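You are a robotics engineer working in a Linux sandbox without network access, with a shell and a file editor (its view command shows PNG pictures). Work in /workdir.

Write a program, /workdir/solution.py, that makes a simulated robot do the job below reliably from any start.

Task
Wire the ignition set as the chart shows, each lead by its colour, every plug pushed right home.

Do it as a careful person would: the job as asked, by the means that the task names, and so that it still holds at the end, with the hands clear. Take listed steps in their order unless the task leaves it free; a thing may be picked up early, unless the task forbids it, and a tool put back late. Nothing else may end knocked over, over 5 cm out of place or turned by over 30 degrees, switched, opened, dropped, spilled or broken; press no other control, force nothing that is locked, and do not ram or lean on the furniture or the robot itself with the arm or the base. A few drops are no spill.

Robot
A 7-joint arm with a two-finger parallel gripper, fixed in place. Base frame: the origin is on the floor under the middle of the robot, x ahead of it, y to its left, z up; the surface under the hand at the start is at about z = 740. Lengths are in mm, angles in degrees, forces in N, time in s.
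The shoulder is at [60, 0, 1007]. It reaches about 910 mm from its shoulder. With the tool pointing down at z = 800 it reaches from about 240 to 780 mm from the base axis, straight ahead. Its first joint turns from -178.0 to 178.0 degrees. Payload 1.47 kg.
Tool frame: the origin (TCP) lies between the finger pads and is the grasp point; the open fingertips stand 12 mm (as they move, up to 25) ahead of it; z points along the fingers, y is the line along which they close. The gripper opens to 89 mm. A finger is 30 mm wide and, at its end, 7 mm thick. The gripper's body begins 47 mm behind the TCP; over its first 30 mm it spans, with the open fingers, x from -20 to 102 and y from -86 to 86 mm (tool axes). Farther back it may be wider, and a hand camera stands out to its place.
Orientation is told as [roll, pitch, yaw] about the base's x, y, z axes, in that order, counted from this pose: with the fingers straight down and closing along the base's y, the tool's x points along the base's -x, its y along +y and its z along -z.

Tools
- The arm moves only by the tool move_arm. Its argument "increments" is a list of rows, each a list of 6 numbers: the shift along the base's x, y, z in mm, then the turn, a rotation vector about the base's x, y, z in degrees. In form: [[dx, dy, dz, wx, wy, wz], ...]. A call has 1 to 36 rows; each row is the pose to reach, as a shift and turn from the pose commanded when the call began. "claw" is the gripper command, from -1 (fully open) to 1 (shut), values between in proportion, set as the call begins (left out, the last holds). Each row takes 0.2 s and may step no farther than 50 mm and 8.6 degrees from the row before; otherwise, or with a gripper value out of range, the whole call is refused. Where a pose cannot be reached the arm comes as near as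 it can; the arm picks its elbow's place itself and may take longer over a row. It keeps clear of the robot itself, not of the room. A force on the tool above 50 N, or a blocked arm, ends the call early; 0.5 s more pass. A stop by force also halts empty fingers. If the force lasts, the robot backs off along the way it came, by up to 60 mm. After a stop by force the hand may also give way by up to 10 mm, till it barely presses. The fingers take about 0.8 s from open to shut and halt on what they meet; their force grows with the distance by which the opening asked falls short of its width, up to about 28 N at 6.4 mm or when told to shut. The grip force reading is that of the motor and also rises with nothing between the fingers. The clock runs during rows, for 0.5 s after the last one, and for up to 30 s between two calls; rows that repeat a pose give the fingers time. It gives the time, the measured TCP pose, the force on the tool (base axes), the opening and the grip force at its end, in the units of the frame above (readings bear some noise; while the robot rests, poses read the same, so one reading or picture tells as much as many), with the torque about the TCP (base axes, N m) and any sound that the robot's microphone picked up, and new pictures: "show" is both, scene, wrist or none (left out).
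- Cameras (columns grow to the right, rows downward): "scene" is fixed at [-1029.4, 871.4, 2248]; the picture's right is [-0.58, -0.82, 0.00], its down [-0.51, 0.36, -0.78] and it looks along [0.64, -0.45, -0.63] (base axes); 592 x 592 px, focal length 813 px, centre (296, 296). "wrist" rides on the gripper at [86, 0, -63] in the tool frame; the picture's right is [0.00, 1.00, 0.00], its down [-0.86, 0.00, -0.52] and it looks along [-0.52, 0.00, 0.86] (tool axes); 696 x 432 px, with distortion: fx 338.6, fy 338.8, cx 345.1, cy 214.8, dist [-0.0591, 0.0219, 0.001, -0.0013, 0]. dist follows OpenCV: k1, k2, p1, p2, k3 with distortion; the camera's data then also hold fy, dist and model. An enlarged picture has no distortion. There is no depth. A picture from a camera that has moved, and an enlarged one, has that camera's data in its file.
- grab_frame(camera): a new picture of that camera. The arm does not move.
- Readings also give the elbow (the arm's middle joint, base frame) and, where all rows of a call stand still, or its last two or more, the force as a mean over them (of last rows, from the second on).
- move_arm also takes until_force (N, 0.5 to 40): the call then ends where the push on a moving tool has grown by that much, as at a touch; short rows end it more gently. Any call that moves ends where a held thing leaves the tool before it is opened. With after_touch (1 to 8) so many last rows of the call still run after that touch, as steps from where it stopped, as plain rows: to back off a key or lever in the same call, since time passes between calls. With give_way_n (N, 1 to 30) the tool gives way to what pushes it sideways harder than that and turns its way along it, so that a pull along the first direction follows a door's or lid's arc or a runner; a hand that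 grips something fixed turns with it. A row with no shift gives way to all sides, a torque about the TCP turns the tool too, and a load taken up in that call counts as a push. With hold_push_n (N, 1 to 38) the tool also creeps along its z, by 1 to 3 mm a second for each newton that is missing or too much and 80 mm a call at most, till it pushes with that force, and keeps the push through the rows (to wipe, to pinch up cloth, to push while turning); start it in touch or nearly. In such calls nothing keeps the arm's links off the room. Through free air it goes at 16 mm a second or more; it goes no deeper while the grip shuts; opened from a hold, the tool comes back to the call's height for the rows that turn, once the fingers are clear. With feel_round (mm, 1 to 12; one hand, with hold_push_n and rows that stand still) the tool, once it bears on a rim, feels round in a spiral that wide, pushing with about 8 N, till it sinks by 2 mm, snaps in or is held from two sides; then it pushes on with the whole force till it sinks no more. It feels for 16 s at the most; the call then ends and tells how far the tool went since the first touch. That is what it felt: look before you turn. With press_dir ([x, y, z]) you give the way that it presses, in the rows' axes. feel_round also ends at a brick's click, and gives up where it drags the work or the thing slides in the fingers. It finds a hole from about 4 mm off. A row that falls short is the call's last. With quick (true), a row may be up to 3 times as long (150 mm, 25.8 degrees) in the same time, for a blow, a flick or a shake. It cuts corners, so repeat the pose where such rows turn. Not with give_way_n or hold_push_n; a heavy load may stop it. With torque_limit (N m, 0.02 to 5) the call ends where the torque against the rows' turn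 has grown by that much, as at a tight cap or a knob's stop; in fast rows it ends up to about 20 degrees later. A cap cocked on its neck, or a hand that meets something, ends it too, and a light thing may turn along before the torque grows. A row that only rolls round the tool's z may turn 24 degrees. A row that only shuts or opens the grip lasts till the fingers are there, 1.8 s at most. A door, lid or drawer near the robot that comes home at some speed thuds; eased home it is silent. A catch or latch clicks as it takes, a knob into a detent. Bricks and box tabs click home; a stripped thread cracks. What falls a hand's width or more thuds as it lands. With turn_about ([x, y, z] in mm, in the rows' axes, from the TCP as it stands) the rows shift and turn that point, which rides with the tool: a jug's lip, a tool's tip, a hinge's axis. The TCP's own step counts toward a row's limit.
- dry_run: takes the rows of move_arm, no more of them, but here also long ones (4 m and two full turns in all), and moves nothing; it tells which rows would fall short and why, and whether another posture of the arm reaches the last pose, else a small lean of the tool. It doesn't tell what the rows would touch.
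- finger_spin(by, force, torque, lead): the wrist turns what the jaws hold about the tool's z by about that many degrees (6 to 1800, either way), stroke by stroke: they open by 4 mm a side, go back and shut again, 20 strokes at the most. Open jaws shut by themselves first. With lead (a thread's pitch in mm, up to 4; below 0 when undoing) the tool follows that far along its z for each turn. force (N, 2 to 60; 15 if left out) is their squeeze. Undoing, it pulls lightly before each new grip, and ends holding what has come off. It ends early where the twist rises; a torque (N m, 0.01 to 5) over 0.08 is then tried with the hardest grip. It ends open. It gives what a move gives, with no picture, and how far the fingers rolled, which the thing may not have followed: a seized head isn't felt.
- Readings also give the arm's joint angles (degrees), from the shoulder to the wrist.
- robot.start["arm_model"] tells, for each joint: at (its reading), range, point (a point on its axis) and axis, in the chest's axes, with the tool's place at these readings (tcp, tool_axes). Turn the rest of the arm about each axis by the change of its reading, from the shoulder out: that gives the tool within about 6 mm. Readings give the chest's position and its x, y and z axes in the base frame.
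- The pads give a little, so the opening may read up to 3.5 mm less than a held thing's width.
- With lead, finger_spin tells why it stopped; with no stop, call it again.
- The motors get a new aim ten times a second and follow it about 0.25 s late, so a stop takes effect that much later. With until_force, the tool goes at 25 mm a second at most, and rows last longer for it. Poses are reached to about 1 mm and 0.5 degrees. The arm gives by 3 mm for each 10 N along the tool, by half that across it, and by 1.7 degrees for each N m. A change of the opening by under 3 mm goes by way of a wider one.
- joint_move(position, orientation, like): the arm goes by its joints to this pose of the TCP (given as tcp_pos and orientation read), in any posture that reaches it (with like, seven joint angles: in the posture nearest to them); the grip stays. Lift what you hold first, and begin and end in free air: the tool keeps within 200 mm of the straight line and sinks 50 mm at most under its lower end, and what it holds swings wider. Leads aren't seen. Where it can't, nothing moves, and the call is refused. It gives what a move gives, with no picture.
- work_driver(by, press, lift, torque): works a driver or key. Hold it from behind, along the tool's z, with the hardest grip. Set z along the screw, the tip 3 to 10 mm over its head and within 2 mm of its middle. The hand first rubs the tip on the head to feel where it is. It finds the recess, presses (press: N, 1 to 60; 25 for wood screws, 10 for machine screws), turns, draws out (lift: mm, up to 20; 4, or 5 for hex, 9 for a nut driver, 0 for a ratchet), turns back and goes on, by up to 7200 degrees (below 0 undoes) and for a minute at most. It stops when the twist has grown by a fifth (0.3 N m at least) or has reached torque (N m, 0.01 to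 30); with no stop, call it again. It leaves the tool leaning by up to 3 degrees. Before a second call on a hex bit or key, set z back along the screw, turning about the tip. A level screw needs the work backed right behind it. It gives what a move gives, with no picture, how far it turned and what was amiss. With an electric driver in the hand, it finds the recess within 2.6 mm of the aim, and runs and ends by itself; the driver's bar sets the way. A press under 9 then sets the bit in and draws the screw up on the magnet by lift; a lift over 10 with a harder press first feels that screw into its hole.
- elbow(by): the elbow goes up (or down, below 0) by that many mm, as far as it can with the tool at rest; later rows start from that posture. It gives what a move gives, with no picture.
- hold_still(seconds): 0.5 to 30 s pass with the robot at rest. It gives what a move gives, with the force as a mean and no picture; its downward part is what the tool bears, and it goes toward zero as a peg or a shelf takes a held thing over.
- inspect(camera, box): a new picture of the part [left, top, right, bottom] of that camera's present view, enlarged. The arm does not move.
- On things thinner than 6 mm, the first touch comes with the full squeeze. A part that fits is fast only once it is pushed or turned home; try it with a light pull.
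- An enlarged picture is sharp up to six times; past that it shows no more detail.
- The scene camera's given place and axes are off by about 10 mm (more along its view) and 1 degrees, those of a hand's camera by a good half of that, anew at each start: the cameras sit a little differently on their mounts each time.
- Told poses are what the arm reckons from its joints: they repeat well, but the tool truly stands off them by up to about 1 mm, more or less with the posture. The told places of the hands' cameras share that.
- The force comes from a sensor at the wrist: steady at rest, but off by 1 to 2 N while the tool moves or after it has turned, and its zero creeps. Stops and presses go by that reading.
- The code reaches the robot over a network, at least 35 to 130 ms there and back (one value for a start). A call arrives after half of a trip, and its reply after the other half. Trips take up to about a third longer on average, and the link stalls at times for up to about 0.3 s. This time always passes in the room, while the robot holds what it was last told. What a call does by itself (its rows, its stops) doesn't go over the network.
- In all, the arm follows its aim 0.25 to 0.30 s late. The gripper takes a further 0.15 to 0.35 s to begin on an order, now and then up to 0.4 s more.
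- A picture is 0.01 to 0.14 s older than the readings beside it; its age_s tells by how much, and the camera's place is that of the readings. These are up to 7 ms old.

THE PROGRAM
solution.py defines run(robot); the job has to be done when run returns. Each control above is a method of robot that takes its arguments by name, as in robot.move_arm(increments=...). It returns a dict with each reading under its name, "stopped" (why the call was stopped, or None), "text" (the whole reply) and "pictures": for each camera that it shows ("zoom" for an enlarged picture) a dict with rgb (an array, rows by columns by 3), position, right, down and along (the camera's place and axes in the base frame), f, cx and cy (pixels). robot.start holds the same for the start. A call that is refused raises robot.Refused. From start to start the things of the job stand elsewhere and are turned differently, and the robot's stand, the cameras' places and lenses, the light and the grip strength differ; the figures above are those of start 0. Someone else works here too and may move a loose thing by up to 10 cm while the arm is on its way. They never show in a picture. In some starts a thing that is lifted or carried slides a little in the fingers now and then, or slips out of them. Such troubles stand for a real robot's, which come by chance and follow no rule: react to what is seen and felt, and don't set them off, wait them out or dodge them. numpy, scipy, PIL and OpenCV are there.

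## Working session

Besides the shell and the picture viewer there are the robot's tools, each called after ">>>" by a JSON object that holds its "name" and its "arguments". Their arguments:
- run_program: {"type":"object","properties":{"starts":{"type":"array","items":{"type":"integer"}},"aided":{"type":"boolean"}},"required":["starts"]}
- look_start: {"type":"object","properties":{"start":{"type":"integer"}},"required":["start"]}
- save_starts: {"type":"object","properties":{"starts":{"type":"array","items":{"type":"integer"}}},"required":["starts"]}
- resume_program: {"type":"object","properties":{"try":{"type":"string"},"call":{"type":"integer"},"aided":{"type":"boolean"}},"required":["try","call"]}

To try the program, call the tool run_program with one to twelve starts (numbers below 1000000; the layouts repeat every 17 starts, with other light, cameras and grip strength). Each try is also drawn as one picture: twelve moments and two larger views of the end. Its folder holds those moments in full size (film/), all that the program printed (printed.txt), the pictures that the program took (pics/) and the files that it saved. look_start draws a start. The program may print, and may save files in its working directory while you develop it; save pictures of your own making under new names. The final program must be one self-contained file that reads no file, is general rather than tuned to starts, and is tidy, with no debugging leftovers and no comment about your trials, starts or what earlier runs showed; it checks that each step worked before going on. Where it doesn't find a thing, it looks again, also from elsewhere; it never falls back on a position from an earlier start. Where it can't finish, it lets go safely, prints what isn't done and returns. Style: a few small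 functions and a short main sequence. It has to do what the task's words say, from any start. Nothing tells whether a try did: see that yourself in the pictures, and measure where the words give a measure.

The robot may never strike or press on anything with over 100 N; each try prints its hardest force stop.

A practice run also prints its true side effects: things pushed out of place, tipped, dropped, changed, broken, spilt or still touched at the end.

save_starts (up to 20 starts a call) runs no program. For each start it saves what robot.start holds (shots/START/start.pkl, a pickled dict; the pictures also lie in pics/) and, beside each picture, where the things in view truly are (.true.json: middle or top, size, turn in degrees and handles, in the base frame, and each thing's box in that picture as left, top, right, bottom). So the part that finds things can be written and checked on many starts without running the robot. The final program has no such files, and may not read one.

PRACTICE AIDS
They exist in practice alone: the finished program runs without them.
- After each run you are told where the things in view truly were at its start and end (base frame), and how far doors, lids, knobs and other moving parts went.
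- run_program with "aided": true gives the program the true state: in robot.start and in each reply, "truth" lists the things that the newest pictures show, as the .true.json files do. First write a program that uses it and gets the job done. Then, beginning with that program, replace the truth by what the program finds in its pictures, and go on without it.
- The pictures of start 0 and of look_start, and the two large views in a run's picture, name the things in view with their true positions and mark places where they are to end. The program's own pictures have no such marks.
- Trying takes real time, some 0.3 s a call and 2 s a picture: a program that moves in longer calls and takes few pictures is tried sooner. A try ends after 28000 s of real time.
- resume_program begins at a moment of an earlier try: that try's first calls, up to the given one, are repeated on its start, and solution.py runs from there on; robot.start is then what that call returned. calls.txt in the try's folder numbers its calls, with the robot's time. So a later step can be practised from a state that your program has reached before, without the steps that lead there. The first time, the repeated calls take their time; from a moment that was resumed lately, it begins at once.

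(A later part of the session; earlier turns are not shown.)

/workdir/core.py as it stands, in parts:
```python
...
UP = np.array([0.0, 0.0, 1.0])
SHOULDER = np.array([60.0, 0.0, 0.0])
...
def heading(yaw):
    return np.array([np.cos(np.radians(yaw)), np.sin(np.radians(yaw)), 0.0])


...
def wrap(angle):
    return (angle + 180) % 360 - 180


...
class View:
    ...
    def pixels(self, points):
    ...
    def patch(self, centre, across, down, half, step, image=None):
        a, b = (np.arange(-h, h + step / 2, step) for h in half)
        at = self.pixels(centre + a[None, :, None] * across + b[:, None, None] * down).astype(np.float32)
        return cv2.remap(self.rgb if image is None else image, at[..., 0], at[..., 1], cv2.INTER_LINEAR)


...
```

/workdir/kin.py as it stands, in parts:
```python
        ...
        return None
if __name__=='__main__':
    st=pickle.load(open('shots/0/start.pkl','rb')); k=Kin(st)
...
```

```bash
cd /workdir && cat > off.py <<'E'
import glob,pickle
from core import *
np.set_printoptions(precision=2,suppress=True,linewidth=220)
OFFS=np.array([182,142,54,18,-18,-54,-142.])
def load(i):
    return pickle.load(open(glob.glob(f'runs/01[01]_start{i}/out.pkl')[0],'rb'))
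def ring_at(view,guess,side,search=8):
    step=0.25
    seen=view.patch(guess,side,UP,(9.5+search,)*2,step).min(axis=2).astype(np.float32)
    a=np.arange(-9.5,9.6,step); r=np.hypot(*np.meshgrid(a,a))
    ring=np.clip((1.5-abs(r-6.5))/0.6+0.5,0,1).astype(np.float32)
    fit=np.nan_to_num(cv2.matchTemplate(seen,ring,cv2.TM_CCOEFF_NORMED,mask=((r<9.5)&(r>4.2)).astype(np.float32)),posinf=0,neginf=0)
    j,i=np.array(np.unravel_index(fit[1:-1,1:-1].argmax(),fit[1:-1,1:-1].shape))+1
    peak=lambda a,b,c:0.5*(a-c)/min(a-2*b+c,-1e-9)
    return guess+side*((i+peak(*fit[j,i-1:i+2]))*step-search)+UP*((j+peak(*fit[j-1:j+2,i]))*step-search),fit[j,i]
def socks(p): return p[:3]+OFFS[:,None]*heading(p[3]+90)
def calib(d,use=None):
    c,yaw=d['u']; c=c+776*UP
    pics=[[o['pic'] for o in d['out'] if o['tag']=='find'][-1]]+[o['pic'] for o in d['out'] if o['tag']=='cal']
    if use: pics=[pics[i] for i in use]
    x=np.r_[np.zeros(6),c,yaw]; obs=[]
    def res(x):
        S=socks(x[6:]); vs=[View(p,x[:6]) for p in pics]
        return np.concatenate([(vs[i].pixels(S[k])-uv)*w for i,k,uv,w,_ in obs]+[.2*x[:6]/[6,6,9,.6,.6,.6],[.2*(x[8]-775)/1.5]])
    for i,p in enumerate(pics):
        v=View(p,x[:6])
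        for k,s in enumerate(socks(x[6:])):
            P,sc=ring_at(v,s,heading(x[9]+90),12)
            if sc>0.65: obs.append((i,k,v.pixels(P),np.linalg.norm(P-v.eye)/338,sc,))
        r=least_squares(res,x,loss='soft_l1',f_scale=0.3); x=r.x
    return x,r.fun[:-7],obs
if __name__=='__main__':
    R={}
    for i in range(17):
        d=load(i); x,f,obs=calib(d)
        print(i,np.bincount([o[0] for o in obs]),f'{f.std():.2f} {abs(f).max():.2f} minsc {min(o[4] for o in obs):.2f}',x)
        R[i]=x
    pickle.dump(R,open('cal17.pkl','wb'))
E
time python off.py; cat shots/3/pics/*wrist*.true.json | head -c 1500; ls shots/3/pics
```

```text
0 [6 7 5 3 4 4 4 7] 0.15 0.80 minsc 0.65 [  1.72  -1.41  -0.35   0.03   0.14   0.73 395.09 -52.62 775.15   0.  ]
1 [7 7 5 4 5 3 4 5] 0.37 0.97 minsc 0.65 [  2.57   2.31  -2.3   -0.01  -0.12  -0.52 455.15 383.99 774.77  45.18]
2 [6 7 5 4 5 4 4 7] 0.19 0.48 minsc 0.76 [  -3.16   -0.64   -4.35    0.2    -0.63   -0.1   445.4  -103.12  776.3    -0.07]
3 [6 7 5 3 5 3 4 6] 0.21 0.81 minsc 0.66 [ -4.19   1.52   5.28  -0.13   0.08   0.31 445.04  49.04 774.19   0.08]
4 [7 7 5 4 4 4 4 6] 0.19 0.62 minsc 0.71 [  -0.52    1.21  -16.26    0.22   -0.15   -0.36  383.17 -244.52  774.11  -44.98]
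5 [5 7 5 3 5 2 3 5] 0.15 0.45 minsc 0.79 [  1.15   3.92   4.93  -0.2   -0.34  -0.33 315.2  383.6  776.34  45.02]
6 [6 7 5 3 5 4 4 6] 0.18 0.79 minsc 0.74 [ -1.01   1.32   1.68   0.01  -0.04  -0.48 351.47 347.39 774.13  45.04]
7 [5 7 5 3 3 2 3 6] 0.10 0.25 minsc 0.75 [ -0.65  -0.07   7.64   0.12   0.73   0.78 316.85 454.77 775.43  45.02]
8 [7 7 5 4 6 3 4 5] 0.15 0.63 minsc 0.68 [  2.86   8.72   1.58  -0.06  -0.06  -0.14 457.31 241.01 774.22  45.06]
{"time_s": 0.0, "things": [{"name": "red lead", "centre": [536.0, 316.0, 743.0], "corners": [[627.0, 351.0, 746.0], [456.0, 331.0, 742.0], [460.0, 290.0, 742.0], [637.0, 300.0, 746.0]], "top_z": 746.0, "box": [575, 30, 678, 205]}, {"name": "red plug", "centre": [647.0, 355.0, 746.0], "size": [13.0, 13.0, 46.0], "yaw": -79.0, "tilt": 90, "foot_top_z": [740.0, 753.0], "box": [609, 195, 629, 227]}, {"name": "red plug", "centre": [657.0, 304.0, 746.0], "size": [13.0, 13.0, 46.0], "yaw": -79.0, "tilt": 90, "foot_top_z": [740.0, 753.0], "box": [568, 203, 587, 234]}, {"name": "blue lead", "centre": [324.0, 259.0, 743.0], "corners": [[403.0, 320.0, 746.0], [244.0, 245.0, 742.0], [255.0, 214.0, 742.0], [423.0, 272.0, 746.0]], "top_z": 746.0, "box": [627, -6, 634, -2]}, {"name": "blue plug", "centre": [422.0, 328.0, 746.0], "size": [13.0, 13.0, 46.0], "yaw": -67.0, "tilt": 90, "foot_top_z": [740.0, 753.0], "box": [678, -6, 699, 25]}, {"name": "blue plug", "centre": [442.0, 280.0, 747.0], "size": [13.0, 13.0, 46.0], "yaw": -67.0, "tilt": 90, "foot_top_z": [740.0, 753.0], "box": [618, -4, 643, 38]}, {"name": "yellow lead", "centre": [345.0, -267.0, 743.0], "corners": [[281.0, -220.0, 742.0], [269.0, -259.0, 742.0], [426.0, -324.0, 746.0], [444.0, -275.0, 746.0]], "top_z": 746.0, "box": [34, -7, 41, 28]}, {"name": "yellow plug", "centre": [464.0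, -282.0, 746.0], "size": [13.0, 13.0, 46.0], "yaw": -110.0, "tilt": 90, "foot_top_z": [740.0, 753.0], "box": [27, 26, 53, 77]}, {"name": "yellow 000_scene.json
000_scene.png
000_scene.true.json
000_wrist.json
000_wrist.png
000_wrist.true.json
numpy/_core/_methods.py:222: RuntimeWarning: Degrees of freedom <= 0 for slice
  ret = _var(a, axis=axis, dtype=dtype, out=out, ddof=ddof,
numpy/_core/_methods.py:180: RuntimeWarning: invalid value encountered in divide
  arrmean = um.true_divide(arrmean, div, out=arrmean,
numpy/_core/_methods.py:214: RuntimeWarning: invalid value encountered in scalar divide
  ret = ret.dtype.type(ret / rcount)
Traceback (most recent call last):
  File "/workdir/off.py", line 36, in <module>
    print(i,np.bincount([o[0] for o in obs]),f'{f.std():.2f} {abs(f).max():.2f} minsc {min(o[4] for o in obs):.2f}',x)
                                                              ~~~~~~~~~~^^
ValueError: zero-size array to reduction operation maximum which has no identity

real	0m15.005s
user	0m14.735s
sys	0m0.460s
```

```bash
cd /workdir && python - <<'E'
from off import *
d=load(9); print(d['u'],[o['tag'] for o in d['out']])
E
python show.py runs/010_start9 3 find,cal 0.7; cat show.py
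```

```text
(array([432.12, 359.96,   0.  ]), np.float64(44.81080755876808)) ['find', 'cal', 'cal', 'cal', 'cal', 'cal', 'cal', 'cal', 'side', 'side', 'side', 'side']
import sys,pickle
from PIL import Image
import numpy as np
out=pickle.load(open(sys.argv[1]+'/out.pkl','rb')); out=out['out'] if isinstance(out,dict) else out; tags=sys.argv[3].split(',')
ims=[Image.fromarray(o['pic']['rgb']) for i,o in enumerate(out) if o['tag'] in tags or str(i) in tags]
nc=int(sys.argv[2])
w=max(i.size[0] for i in ims); h=max(i.size[1] for i in ims)
W=Image.new('RGB',(w*nc,h*((len(ims)+nc-1)//nc)))
for j,i in enumerate(ims): W.paste(i,(w*(j%nc),h*(j//nc)))
if len(sys.argv)>4: W=W.resize((int(W.size[0]*float(sys.argv[4])),int(W.size[1]*float(sys.argv[4]))),Image.LANCZOS)
W.save('v/a.png')
```

View /workdir/v/a.png

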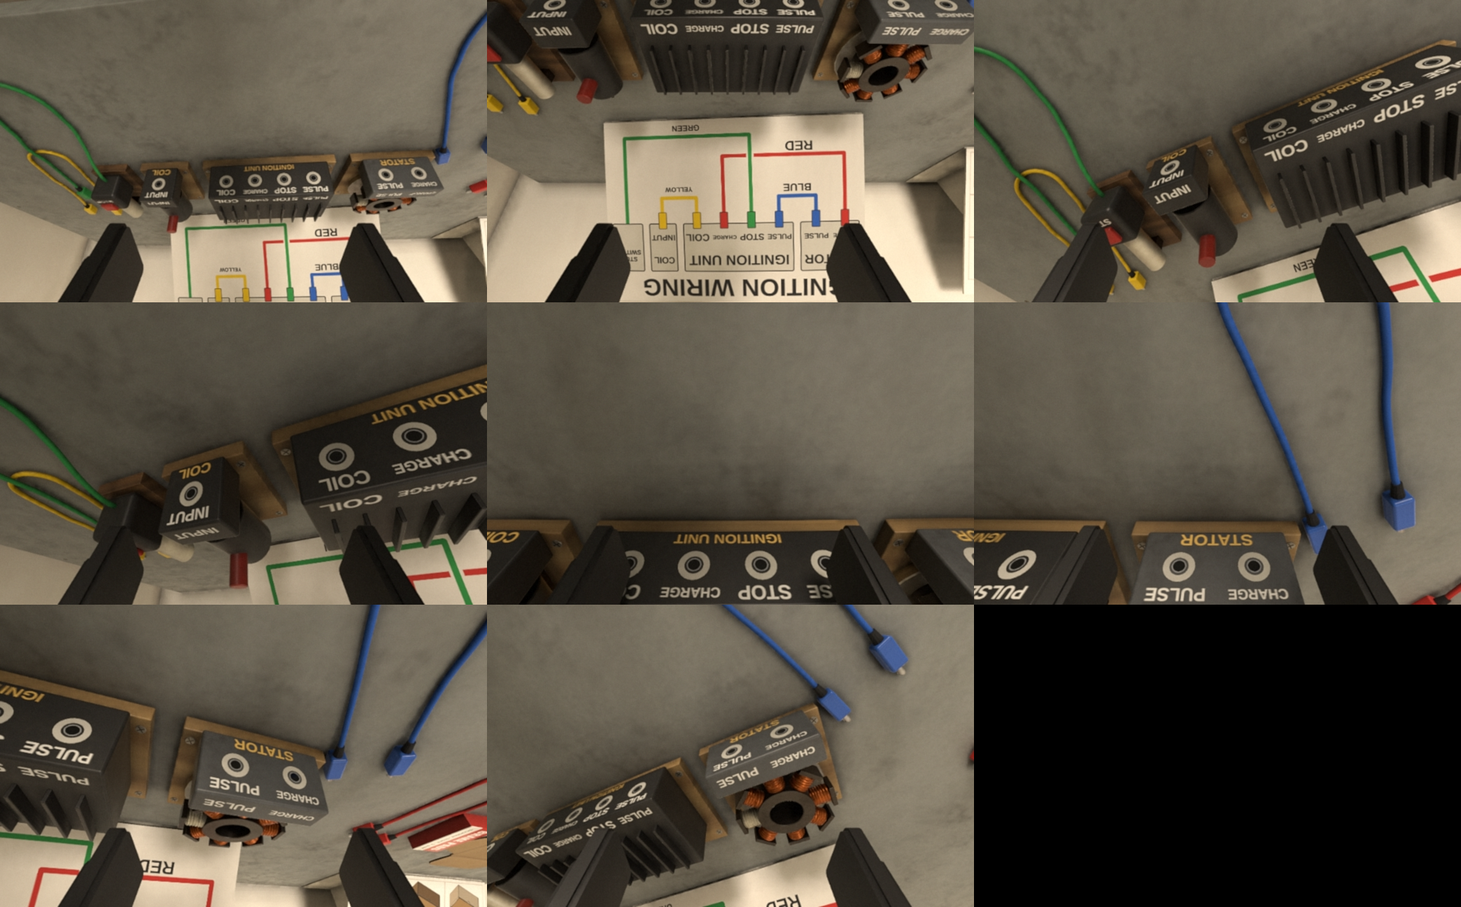

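```bash
cd /workdir && cat > t1.py <<'E'
from off import *
d=load(9); c,yaw=d['u']; c=c+776*UP
l=heading(yaw+90); pics=[o['pic'] for o in d['out'] if o['tag'] in ('find','cal')]
S=np.array([c+l*t for t in (182,142,54,18,-18,-54,-142)])
ims=[]
for p in pics:
    v=View(p,np.zeros(6)); print([round(float(ring_at(v,s,l,14)[1]),2) for s in S])
    ims.append(v.patch(c,-l,-UP,(210,30),0.4))
cv2.imwrite('v/a.png',np.vstack(ims)[...,::-1])
E
python t1.py
```

```text
[0.54, 0.56, 0.51, 0.54, 0.53, 0.59, 0.6]
[0.24, 0.25, 0.26, 0.34, 0.26, 0.3, 0.17]
[0.0, 0.0, 0.23, 0.29, 0.26, 0.3, 0.34]
[0.0, 0.0, 0.0, 0.28, 0.2, 0.24, 0.32]
[0.0, 0.34, 0.3, 0.28, 0.29, 0.36, 0.32]
[0.25, 0.26, 0.28, 0.26, 0.0, 0.0, 0.0]
[0.21, 0.24, 0.22, 0.23, 0.0, 0.0, 0.0]
[0.29, 0.3, 0.2, 0.24, 0.29, 0.23, 0.3]
```

View /workdir/v/a.png

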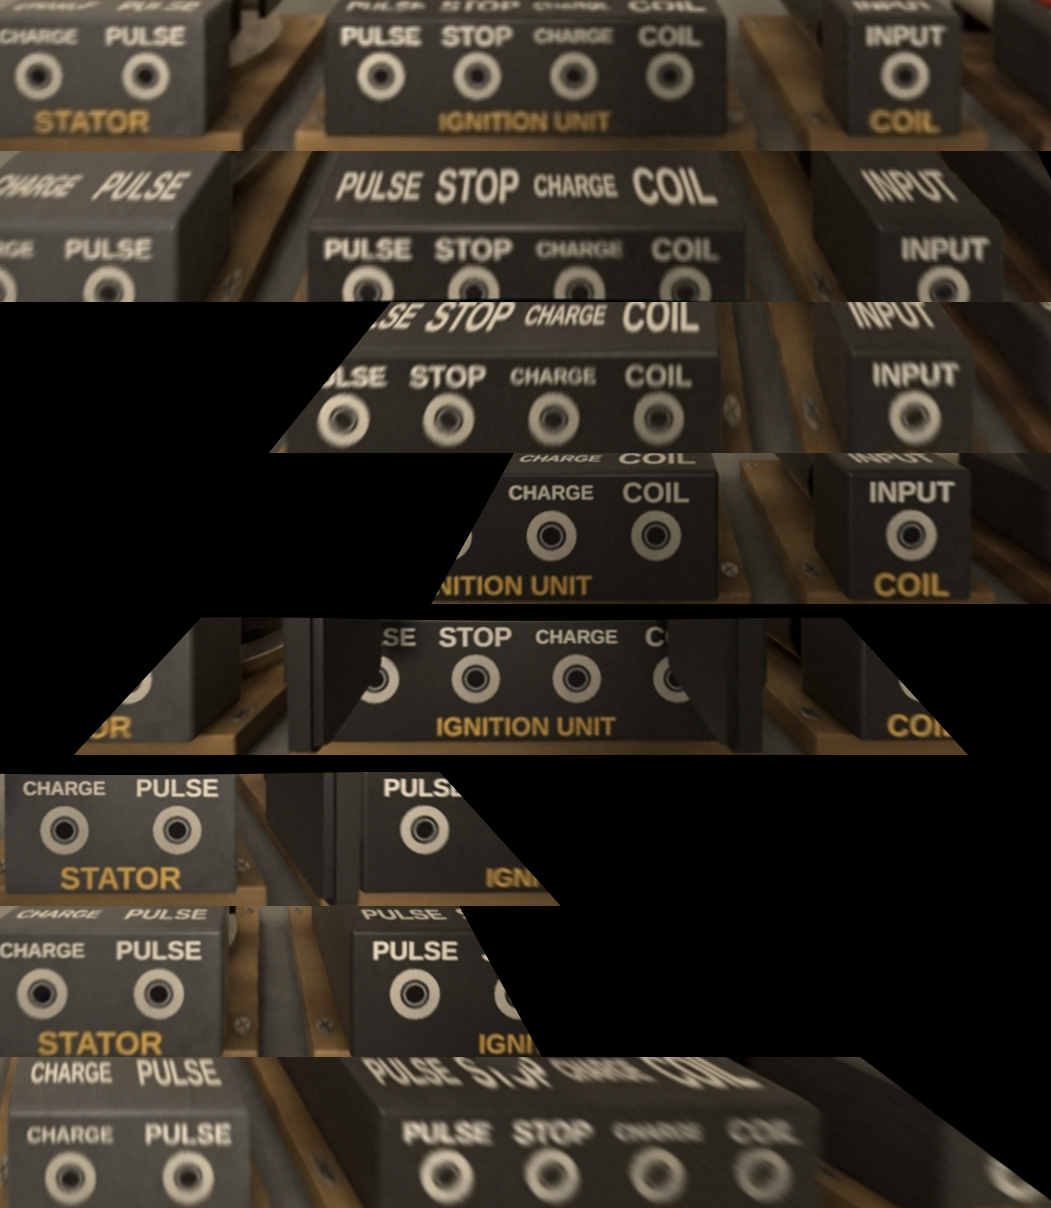

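```bash
cd /workdir && cat > t1.py <<'E'
from off import *
for i in (3,5,0):
    d=load(i); x,f,obs=calib(d)
    pics=[o['pic'] for o in d['out'] if o['tag']=='cal']
    v=View(pics[3],x[:6]); s=socks(x[6:])[3]; l=heading(x[9]+90)
    s,_=ring_at(v,s,l,3)
    g=v.patch(s,l,UP,(12,12),0.1).min(axis=2); a=np.arange(-12,12.05,.1); r=np.hypot(*np.meshgrid(a,a))
    print([int(g[(r>=k)&(r<k+.5)].mean()) for k in np.arange(0,12,.5)])
E
python t1.py
```

```text
[14, 14, 14, 14, 13, 27, 70, 81, 45, 52, 103, 125, 125, 124, 124, 126, 112, 63, 32, 30, 31, 31, 31, 34]
[14, 14, 14, 14, 13, 19, 55, 69, 33, 38, 90, 106, 105, 104, 104, 106, 96, 46, 24, 25, 25, 25, 26, 28]
[11, 11, 11, 10, 11, 20, 35, 37, 26, 33, 54, 65, 66, 65, 65, 65, 56, 34, 17, 14, 14, 14, 15, 17]
```

```bash
cd /workdir && python - <<'E'
import re
s=open('off.py').read()
a=s.index('def ring_at'); b=s.index('def socks')
s=s[:a]+'''def ring_at(view,guess,side,search=8):
    step=0.25
    seen=view.patch(guess,side,UP,(10+search,)*2,step).min(axis=2).astype(np.float32)
    a=np.arange(-10,10.1,step); r=np.hypot(*np.meshgrid(a,a))
    ring=np.interp(r,[2.6,3.4,4.6,5.4,8.2,9.0],[0,.4,.4,1,1,.15]).astype(np.float32)
    fit=cv2.matchTemplate(seen,ring,cv2.TM_CCOEFF_NORMED)
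    j,i=np.array(np.unravel_index(fit[1:-1,1:-1].argmax(),fit[1:-1,1:-1].shape))+1
    peak=lambda a,b,c:0.5*(a-c)/min(a-2*b+c,-1e-9)
    return guess+side*((i+peak(*fit[j,i-1:i+2]))*step-search)+UP*((j+peak(*fit[j-1:j+2,i]))*step-search),fit[j,i]
'''+s[b:]
s=s.replace('sc>0.65','sc>(0.85 if i else 0.7)')
open('off.py','w').write(s)
E
time python off.py
```

```text
0 [6 7 5 3 4 3 4 7] 0.10 0.25 minsc 0.86 [  1.71  -1.45  -0.32   0.04   0.15   0.73 395.09 -52.59 775.06   0.01]
1 [7 7 5 3 5 3 4 5] 0.36 0.90 minsc 0.92 [  2.48   2.3   -2.35  -0.02  -0.12  -0.52 455.19 383.9  774.82  45.18]
2 [6 7 5 4 5 3 4 7] 0.18 0.41 minsc 0.86 [  -3.14   -0.57   -4.3     0.2    -0.62   -0.1   445.5  -103.06  776.31   -0.05]
3 [6 7 5 3 4 3 3 6] 0.17 0.49 minsc 0.89 [ -4.51   1.71   5.15  -0.16   0.1    0.31 445.08  48.75 774.5    0.09]
4 [7 7 5 4 4 4 4 5] 0.20 0.67 minsc 0.90 [  -0.54    1.21  -16.26    0.22   -0.15   -0.35  383.13 -244.54  774.06  -44.98]
5 [5 7 5 3 5 2 3 5] 0.15 0.45 minsc 0.89 [  1.17   3.91   4.94  -0.19  -0.34  -0.33 315.19 383.6  776.28  45.02]
6 [6 7 5 3 4 4 4 6] 0.15 0.66 minsc 0.88 [ -0.96   1.32   1.7    0.03  -0.05  -0.48 351.44 347.37 774.07  45.03]
7 [5 7 5 3 3 2 3 5] 0.10 0.23 minsc 0.91 [ -0.62  -0.07   7.63   0.12   0.71   0.77 316.87 454.76 775.39  45.02]
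8 [7 7 5 4 6 3 4 4] 0.13 0.64 minsc 0.87 [  2.88   8.66   1.61  -0.05  -0.06  -0.14 457.26 240.99 774.09  45.06]
9 [7 0 5 3 2 3 3 6] 0.14 0.44 minsc 0.77 [ -0.36  -5.67   8.55   0.14   0.24  -0.08 421.61 349.58 775.12  45.02]
10 [7 7 5 4 5 4 4 6] 0.19 0.68 minsc 0.89 [ -4.92  -1.12 -11.18  -0.66  -0.19   0.05 387.76 312.07 775.85  44.9 ]
11 [7 7 5 3 4 4 4 7] 0.18 0.45 minsc 0.85 [ -0.6   -5.65  -3.61  -0.15   0.78  -0.39 544.64  47.14 774.43   0.05]
12 [7 7 5 3 3 2 3 5] 0.09 0.24 minsc 0.91 [ -2.51   2.26   6.6   -0.09   0.1   -0.24 457.7  312.34 774.43  44.98]
13 [7 7 5 4 6 3 4 3] 0.14 0.58 minsc 0.92 [  2.14   6.69  -0.09  -0.35  -0.07  -0.74 545.14 -50.93 775.26   0.04]
14 [7 7 5 3 4 2 3 5] 0.15 0.54 minsc 0.89 [  4.05   1.54  11.03  -0.78  -0.22  -0.5  491.79 348.03 775.58  44.98]
15 [7 7 5 3 4 4 4 6] 0.13 0.64 minsc 0.88 [ -0.76   0.6    0.21   0.33  -0.18   0.7  386.42 384.53 774.77  44.99]
16 [5 7 5 3 3 2 3 5] 0.16 0.59 minsc 0.86 [ -0.68   0.75   7.51  -0.01   0.16  -0.12 316.63 381.98 774.67  44.97]
real	0m18.337s
user	0m18.105s
sys	0m0.408s
```

```bash
cd /workdir && cat > t2.py <<'E'
from off import *
import json
C=pickle.load(open('cal17.pkl','rb'))
for i in range(17):
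    x=C[i]; n,l=heading(x[9]),heading(x[9]+90); c=x[6:9]
    T=json.load(open(f'shots/{i}/pics/000_scene.true.json'))['things']
    sh=SHOULDER-c
    s=f'{i:2d} sh({sh@n:.0f},{sh@l:.0f}) '
    for t in T:
        if t['name'].endswith('plug'):
            p=np.array(t['centre']); s+=f"{t['name'][0]}({(p-c)@n:.0f},{(p-c)@l:.0f},{wrap(t['yaw']+90-x[9]):.0f}°,r{np.linalg.norm((p-SHOULDER)[:2]):.0f}) "
    print(s)
print([ (t['name'],t.get('centre'),t.get('size')) for t in T if not t['name'].endswith('plug')])
E
python t2.py
```

```text
 0 sh(-335,53) r(183,326,23°,r586) r(204,278,23°,r584) b(6,302,1°,r422) b(7,250,1°,r395) y(49,-341,-1°,r550) y(48,-393,-1°,r588) 
 1 sh(-551,10) r(91,401,-9°,r752) r(83,349,-9°,r719) b(47,296,-11°,r663) b(37,245,-11°,r633) y(-28,-338,5°,r628) y(-23,-389,5°,r662) g(83,-288,-5°,r700) 
 2 sh(-386,103) r(188,327,-4°,r616) r(184,276,-4°,r596) b(-23,241,-23°,r388) b(-43,194,-23°,r355) y(-23,-376,10°,r600) y(-14,-427,10°,r647) g(57,-276,4°,r582) 
 3 sh(-385,-48) r(202,306,11°,r686) r(212,255,11°,r670) b(-23,279,23°,r488) b(-3,231,23°,r474) y(18,-331,-20°,r493) y(0,-380,-20°,r508) g(103,-322,-7°,r560) 
 4 sh(-401,-55) r(200,368,-28°,r736) r(176,323,-28°,r691) b(-10,297,21°,r527) b(8,249,21°,r510) y(186,-349,6°,r657) y(191,-401,6°,r686) g(88,-312,-2°,r552) 
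 5 sh(-452,-91) r(239,345,-27°,r816) r(215,298,-27°,r771) b(7,313,-11°,r611) b(-3,262,-11°,r571) y(-14,-362,2°,r515) y(-11,-414,2°,r546) g(66,-290,7°,r555) 
 6 sh(-452,-39) r(53,401,32°,r670) r(81,357,34°,r664) b(24,285,-7°,r576) b(20,233,-5°,r545) y(49,-379,37°,r605) y(80,-421,37°,r655) g(96,-286,-3°,r601) 
 7 sh(-503,-140) r(-43,419,10°,r724) r(-34,368,10°,r692) b(140,279,-18°,r768) b(125,229,-18°,r728) y(142,-329,14°,r672) y(154,-380,14°,r700) g(108,-266,-1°,r624) 
 8 sh(-451,111) r(43,398,-16°,r571) r(29,349,-18°,r536) b(123,337,-25°,r617) b(100,289,-24°,r579) y(29,-346,14°,r663) y(41,-397,14°,r707) g(103,-288,-7°,r683) 
 9 sh(-503,9) r(138,402,-26°,r752) r(115,355,-26°,r709) b(-12,276,25°,r559) b(10,228,25°,r558) y(162,-301,-8°,r734) y(155,-351,-8°,r750) g(81,-314,-1°,r667) 
10 sh(-452,10) r(147,412,22°,r721) r(166,364,22°,r712) b(188,323,10°,r712) b(196,272,10°,r699) y(72,-344,26°,r633) y(96,-392,26°,r680) g(109,-281,6°,r632) 
11 sh(-485,-47) r(-40,378,12°,r615) r(-17,329,11°,r600) b(-15,249,-18°,r555) b(-73,209,-11°,r484) y(238,-296,-38°,r765) y(206,-337,-38°,r749) g(79,-263,2°,r604) 
12 sh(-502,60) r(-54,403,24°,r564) r(-32,355,24°,r555) b(13,282,6°,r561) b(19,231,6°,r548) y(216,-328,-15°,r816) y(202,-378,-15°,r830) g(127,-303,-5°,r727) 
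13 sh(-485,51) r(79,397,24°,r662) r(100,350,24°,r657) b(91,281,30°,r620) b(118,236,30°,r631) y(148,-328,1°,r738) y(149,-380,1°,r767) g(77,-260,4°,r642) 
14 sh(-551,59) r(152,358,2°,r765) r(153,306,2°,r747) b(63,307,34°,r663) b(91,264,34°,r674) y(16,-314,-10°,r679) y(7,-366,-10°,r701) g(102,-263,-7°,r729) 
15 sh(-503,-41) r(153,407,16°,r795) r(168,358,16°,r780) b(94,290,27°,r682) b(119,244,27°,r684) y(-8,-361,0°,r589) y(-8,-414,0°,r619) g(49,-290,5°,r605) 
16 sh(-452,-89) r(159,324,8°,r736) r(165,272,9°,r714) b(55,282,-24°,r627) b(24,232,-22°,r574) y(208,-236,9°,r675) y(215,-287,8°,r696) g(122,-272,-6°,r602) 
[('red lead', [149.0, 614.0, 743.0], None), ('blue lead', [54.0, 549.0, 744.0], None), ('yellow lead', [582.0, 253.0, 743.0], None), ('green lead', [476.0, 171.0, 746.0], None), ('wiring chart', [482.0, 578.0, 873.0], [420.0, 193.0, 265.0])]
```

```bash
cd /workdir && cat > t3.py <<'E'
from off import *
import sys
C=pickle.load(open('cal17.pkl','rb'))
rows=[]
for i in map(int,sys.argv[1:]):
    d=load(i); x=C[i]; n,l=heading(x[9]),heading(x[9]+90); c=x[6:9].copy(); c[2]=748
    sd=[o['pic'] for o in d['out'] if o['tag']=='side']
    ims=[View(sd[k],x[:6]).patch(c+y*l+20*n,-l,-n,(170,270),1.15) for k,y in ((0,310),(2,-310))]
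    im=np.hstack(ims).copy(); cv2.putText(im,str(i),(5,25),0,.8,(255,255,0),2); rows.append(im)
cv2.imwrite('v/a.png',np.vstack([np.hstack(rows[j:j+3]) for j in range(0,len(rows),3)])[...,::-1])
E
python t3.py 0 1 2 3 4 5 6 7 8
```

```text
(no output)
```

View /workdir/v/a.png

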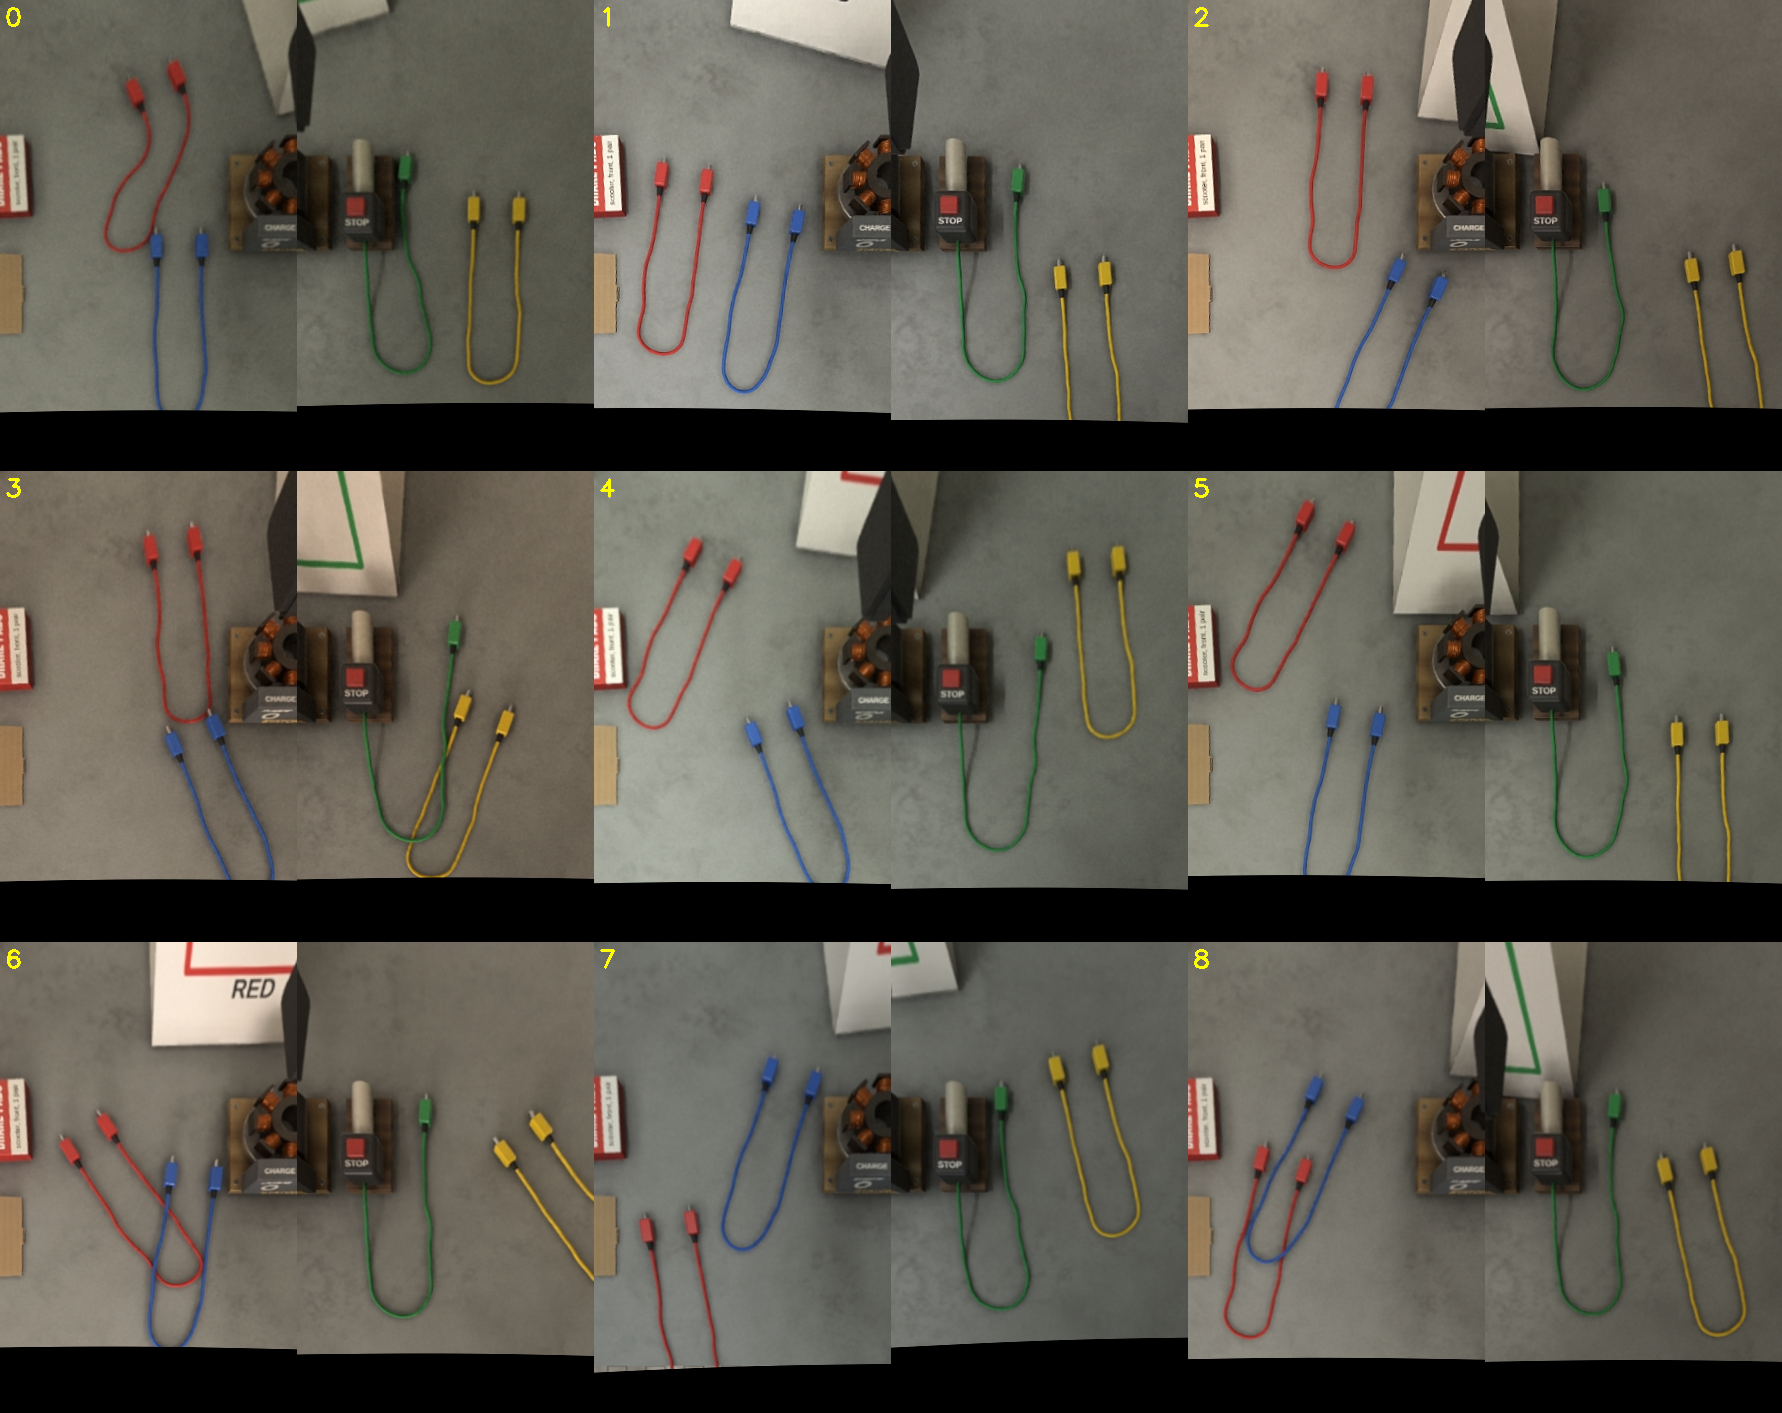

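```bash
cd /workdir && python t3.py 9 10 11 12 13 14 15 16 16
```

```text
(no output)
```

View /workdir/v/a.png

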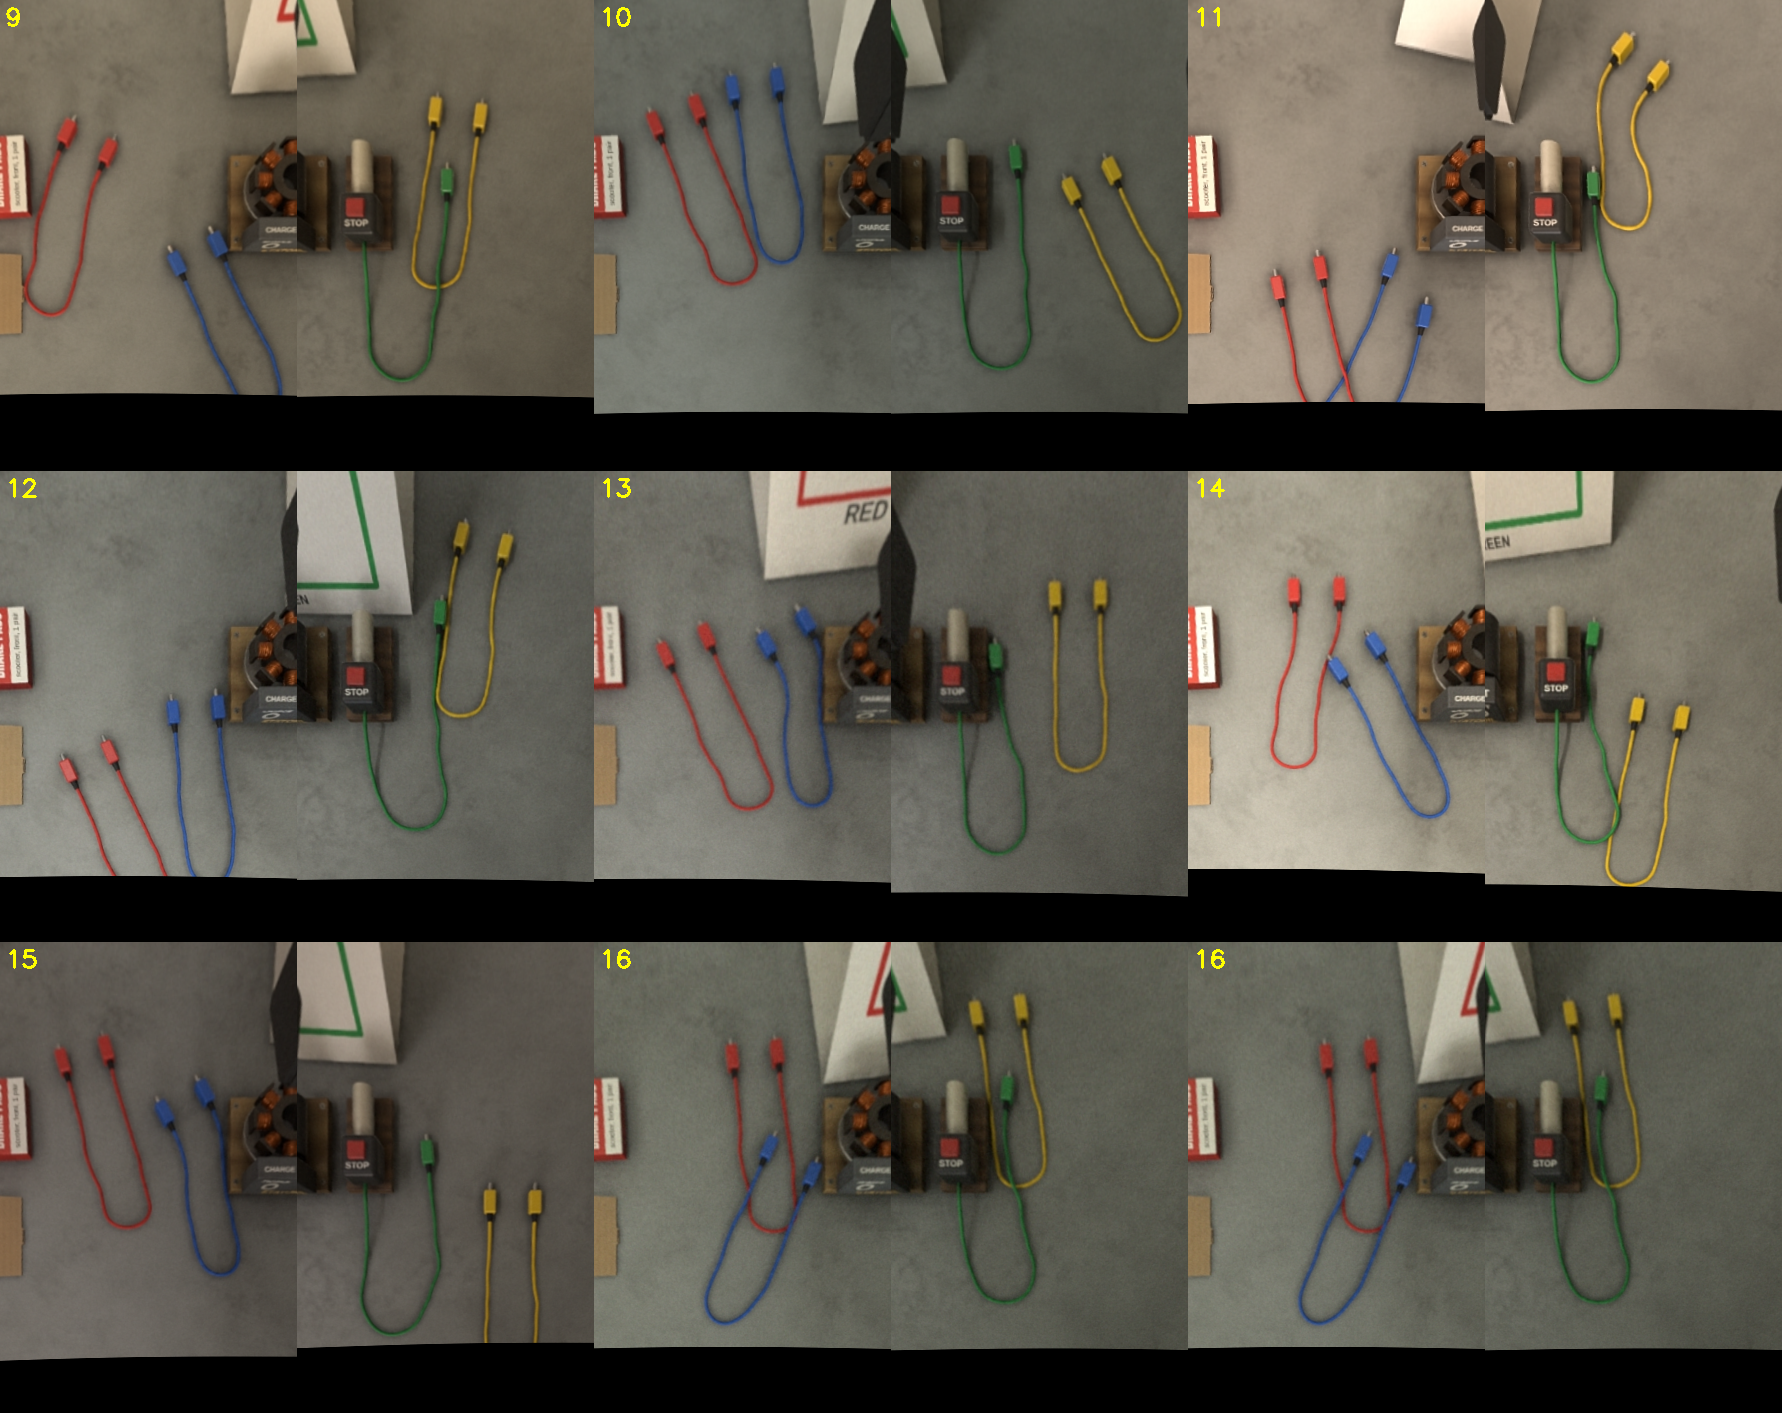

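```bash
cd /workdir && cat > t4.py <<'E'
from off import *
import sys
C=pickle.load(open('cal17.pkl','rb'))
i=4
d=load(i); x=C[i]; n,l=heading(x[9]),heading(x[9]+90); c=x[6:9].copy()
P=[o['pic'] for o in d['out']]; T=[o['tag'] for o in d['out']]
V=[View(p,x[:6]) for p in P]
for v,t in zip(V,T): print(t,np.round([(v.eye-c)@n,(v.eye-c)@l,v.eye[2]]))
k=T.index('cal')
def show(ks,y,half):
    rows=[]
    for kk in ks:
        r=[]
        for z in (790,800,810,820,830):
            c[2]=z; im=V[kk].patch(c+y*l+50*n,-l,-n,half,0.5).copy()
            for g in range(0,im.shape[0],40): im[g,:]=(0,255,255)
            for g in range(0,im.shape[1],40): im[:,g]=(0,255,255)
            cv2.putText(im,str(z),(5,25),0,.8,(255,255,0),2); r.append(im)
        rows.append(np.hstack(r))
    return np.vstack(rows)
cv2.imwrite('v/a.png',np.vstack([show([k,k+1,k+9],-180,(80,70)),show([k,k+6,k+7],140,(80,70))])[...,::-1])
E
python t4.py
```

```text
find [-178.  -36.  928.]
cal [-138.    2.  988.]
cal [-105.  -62.  955.]
cal [-133.  -51.  867.]
cal [-137.    0.  874.]
cal [-136.  161.  873.]
cal [-135.  103.  878.]
cal [-103.  179.  954.]
side [-106.  330. 1108.]
side [-191.  332. 1054.]
side [-112. -329. 1109.]
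side [-194. -329. 1054.]
```

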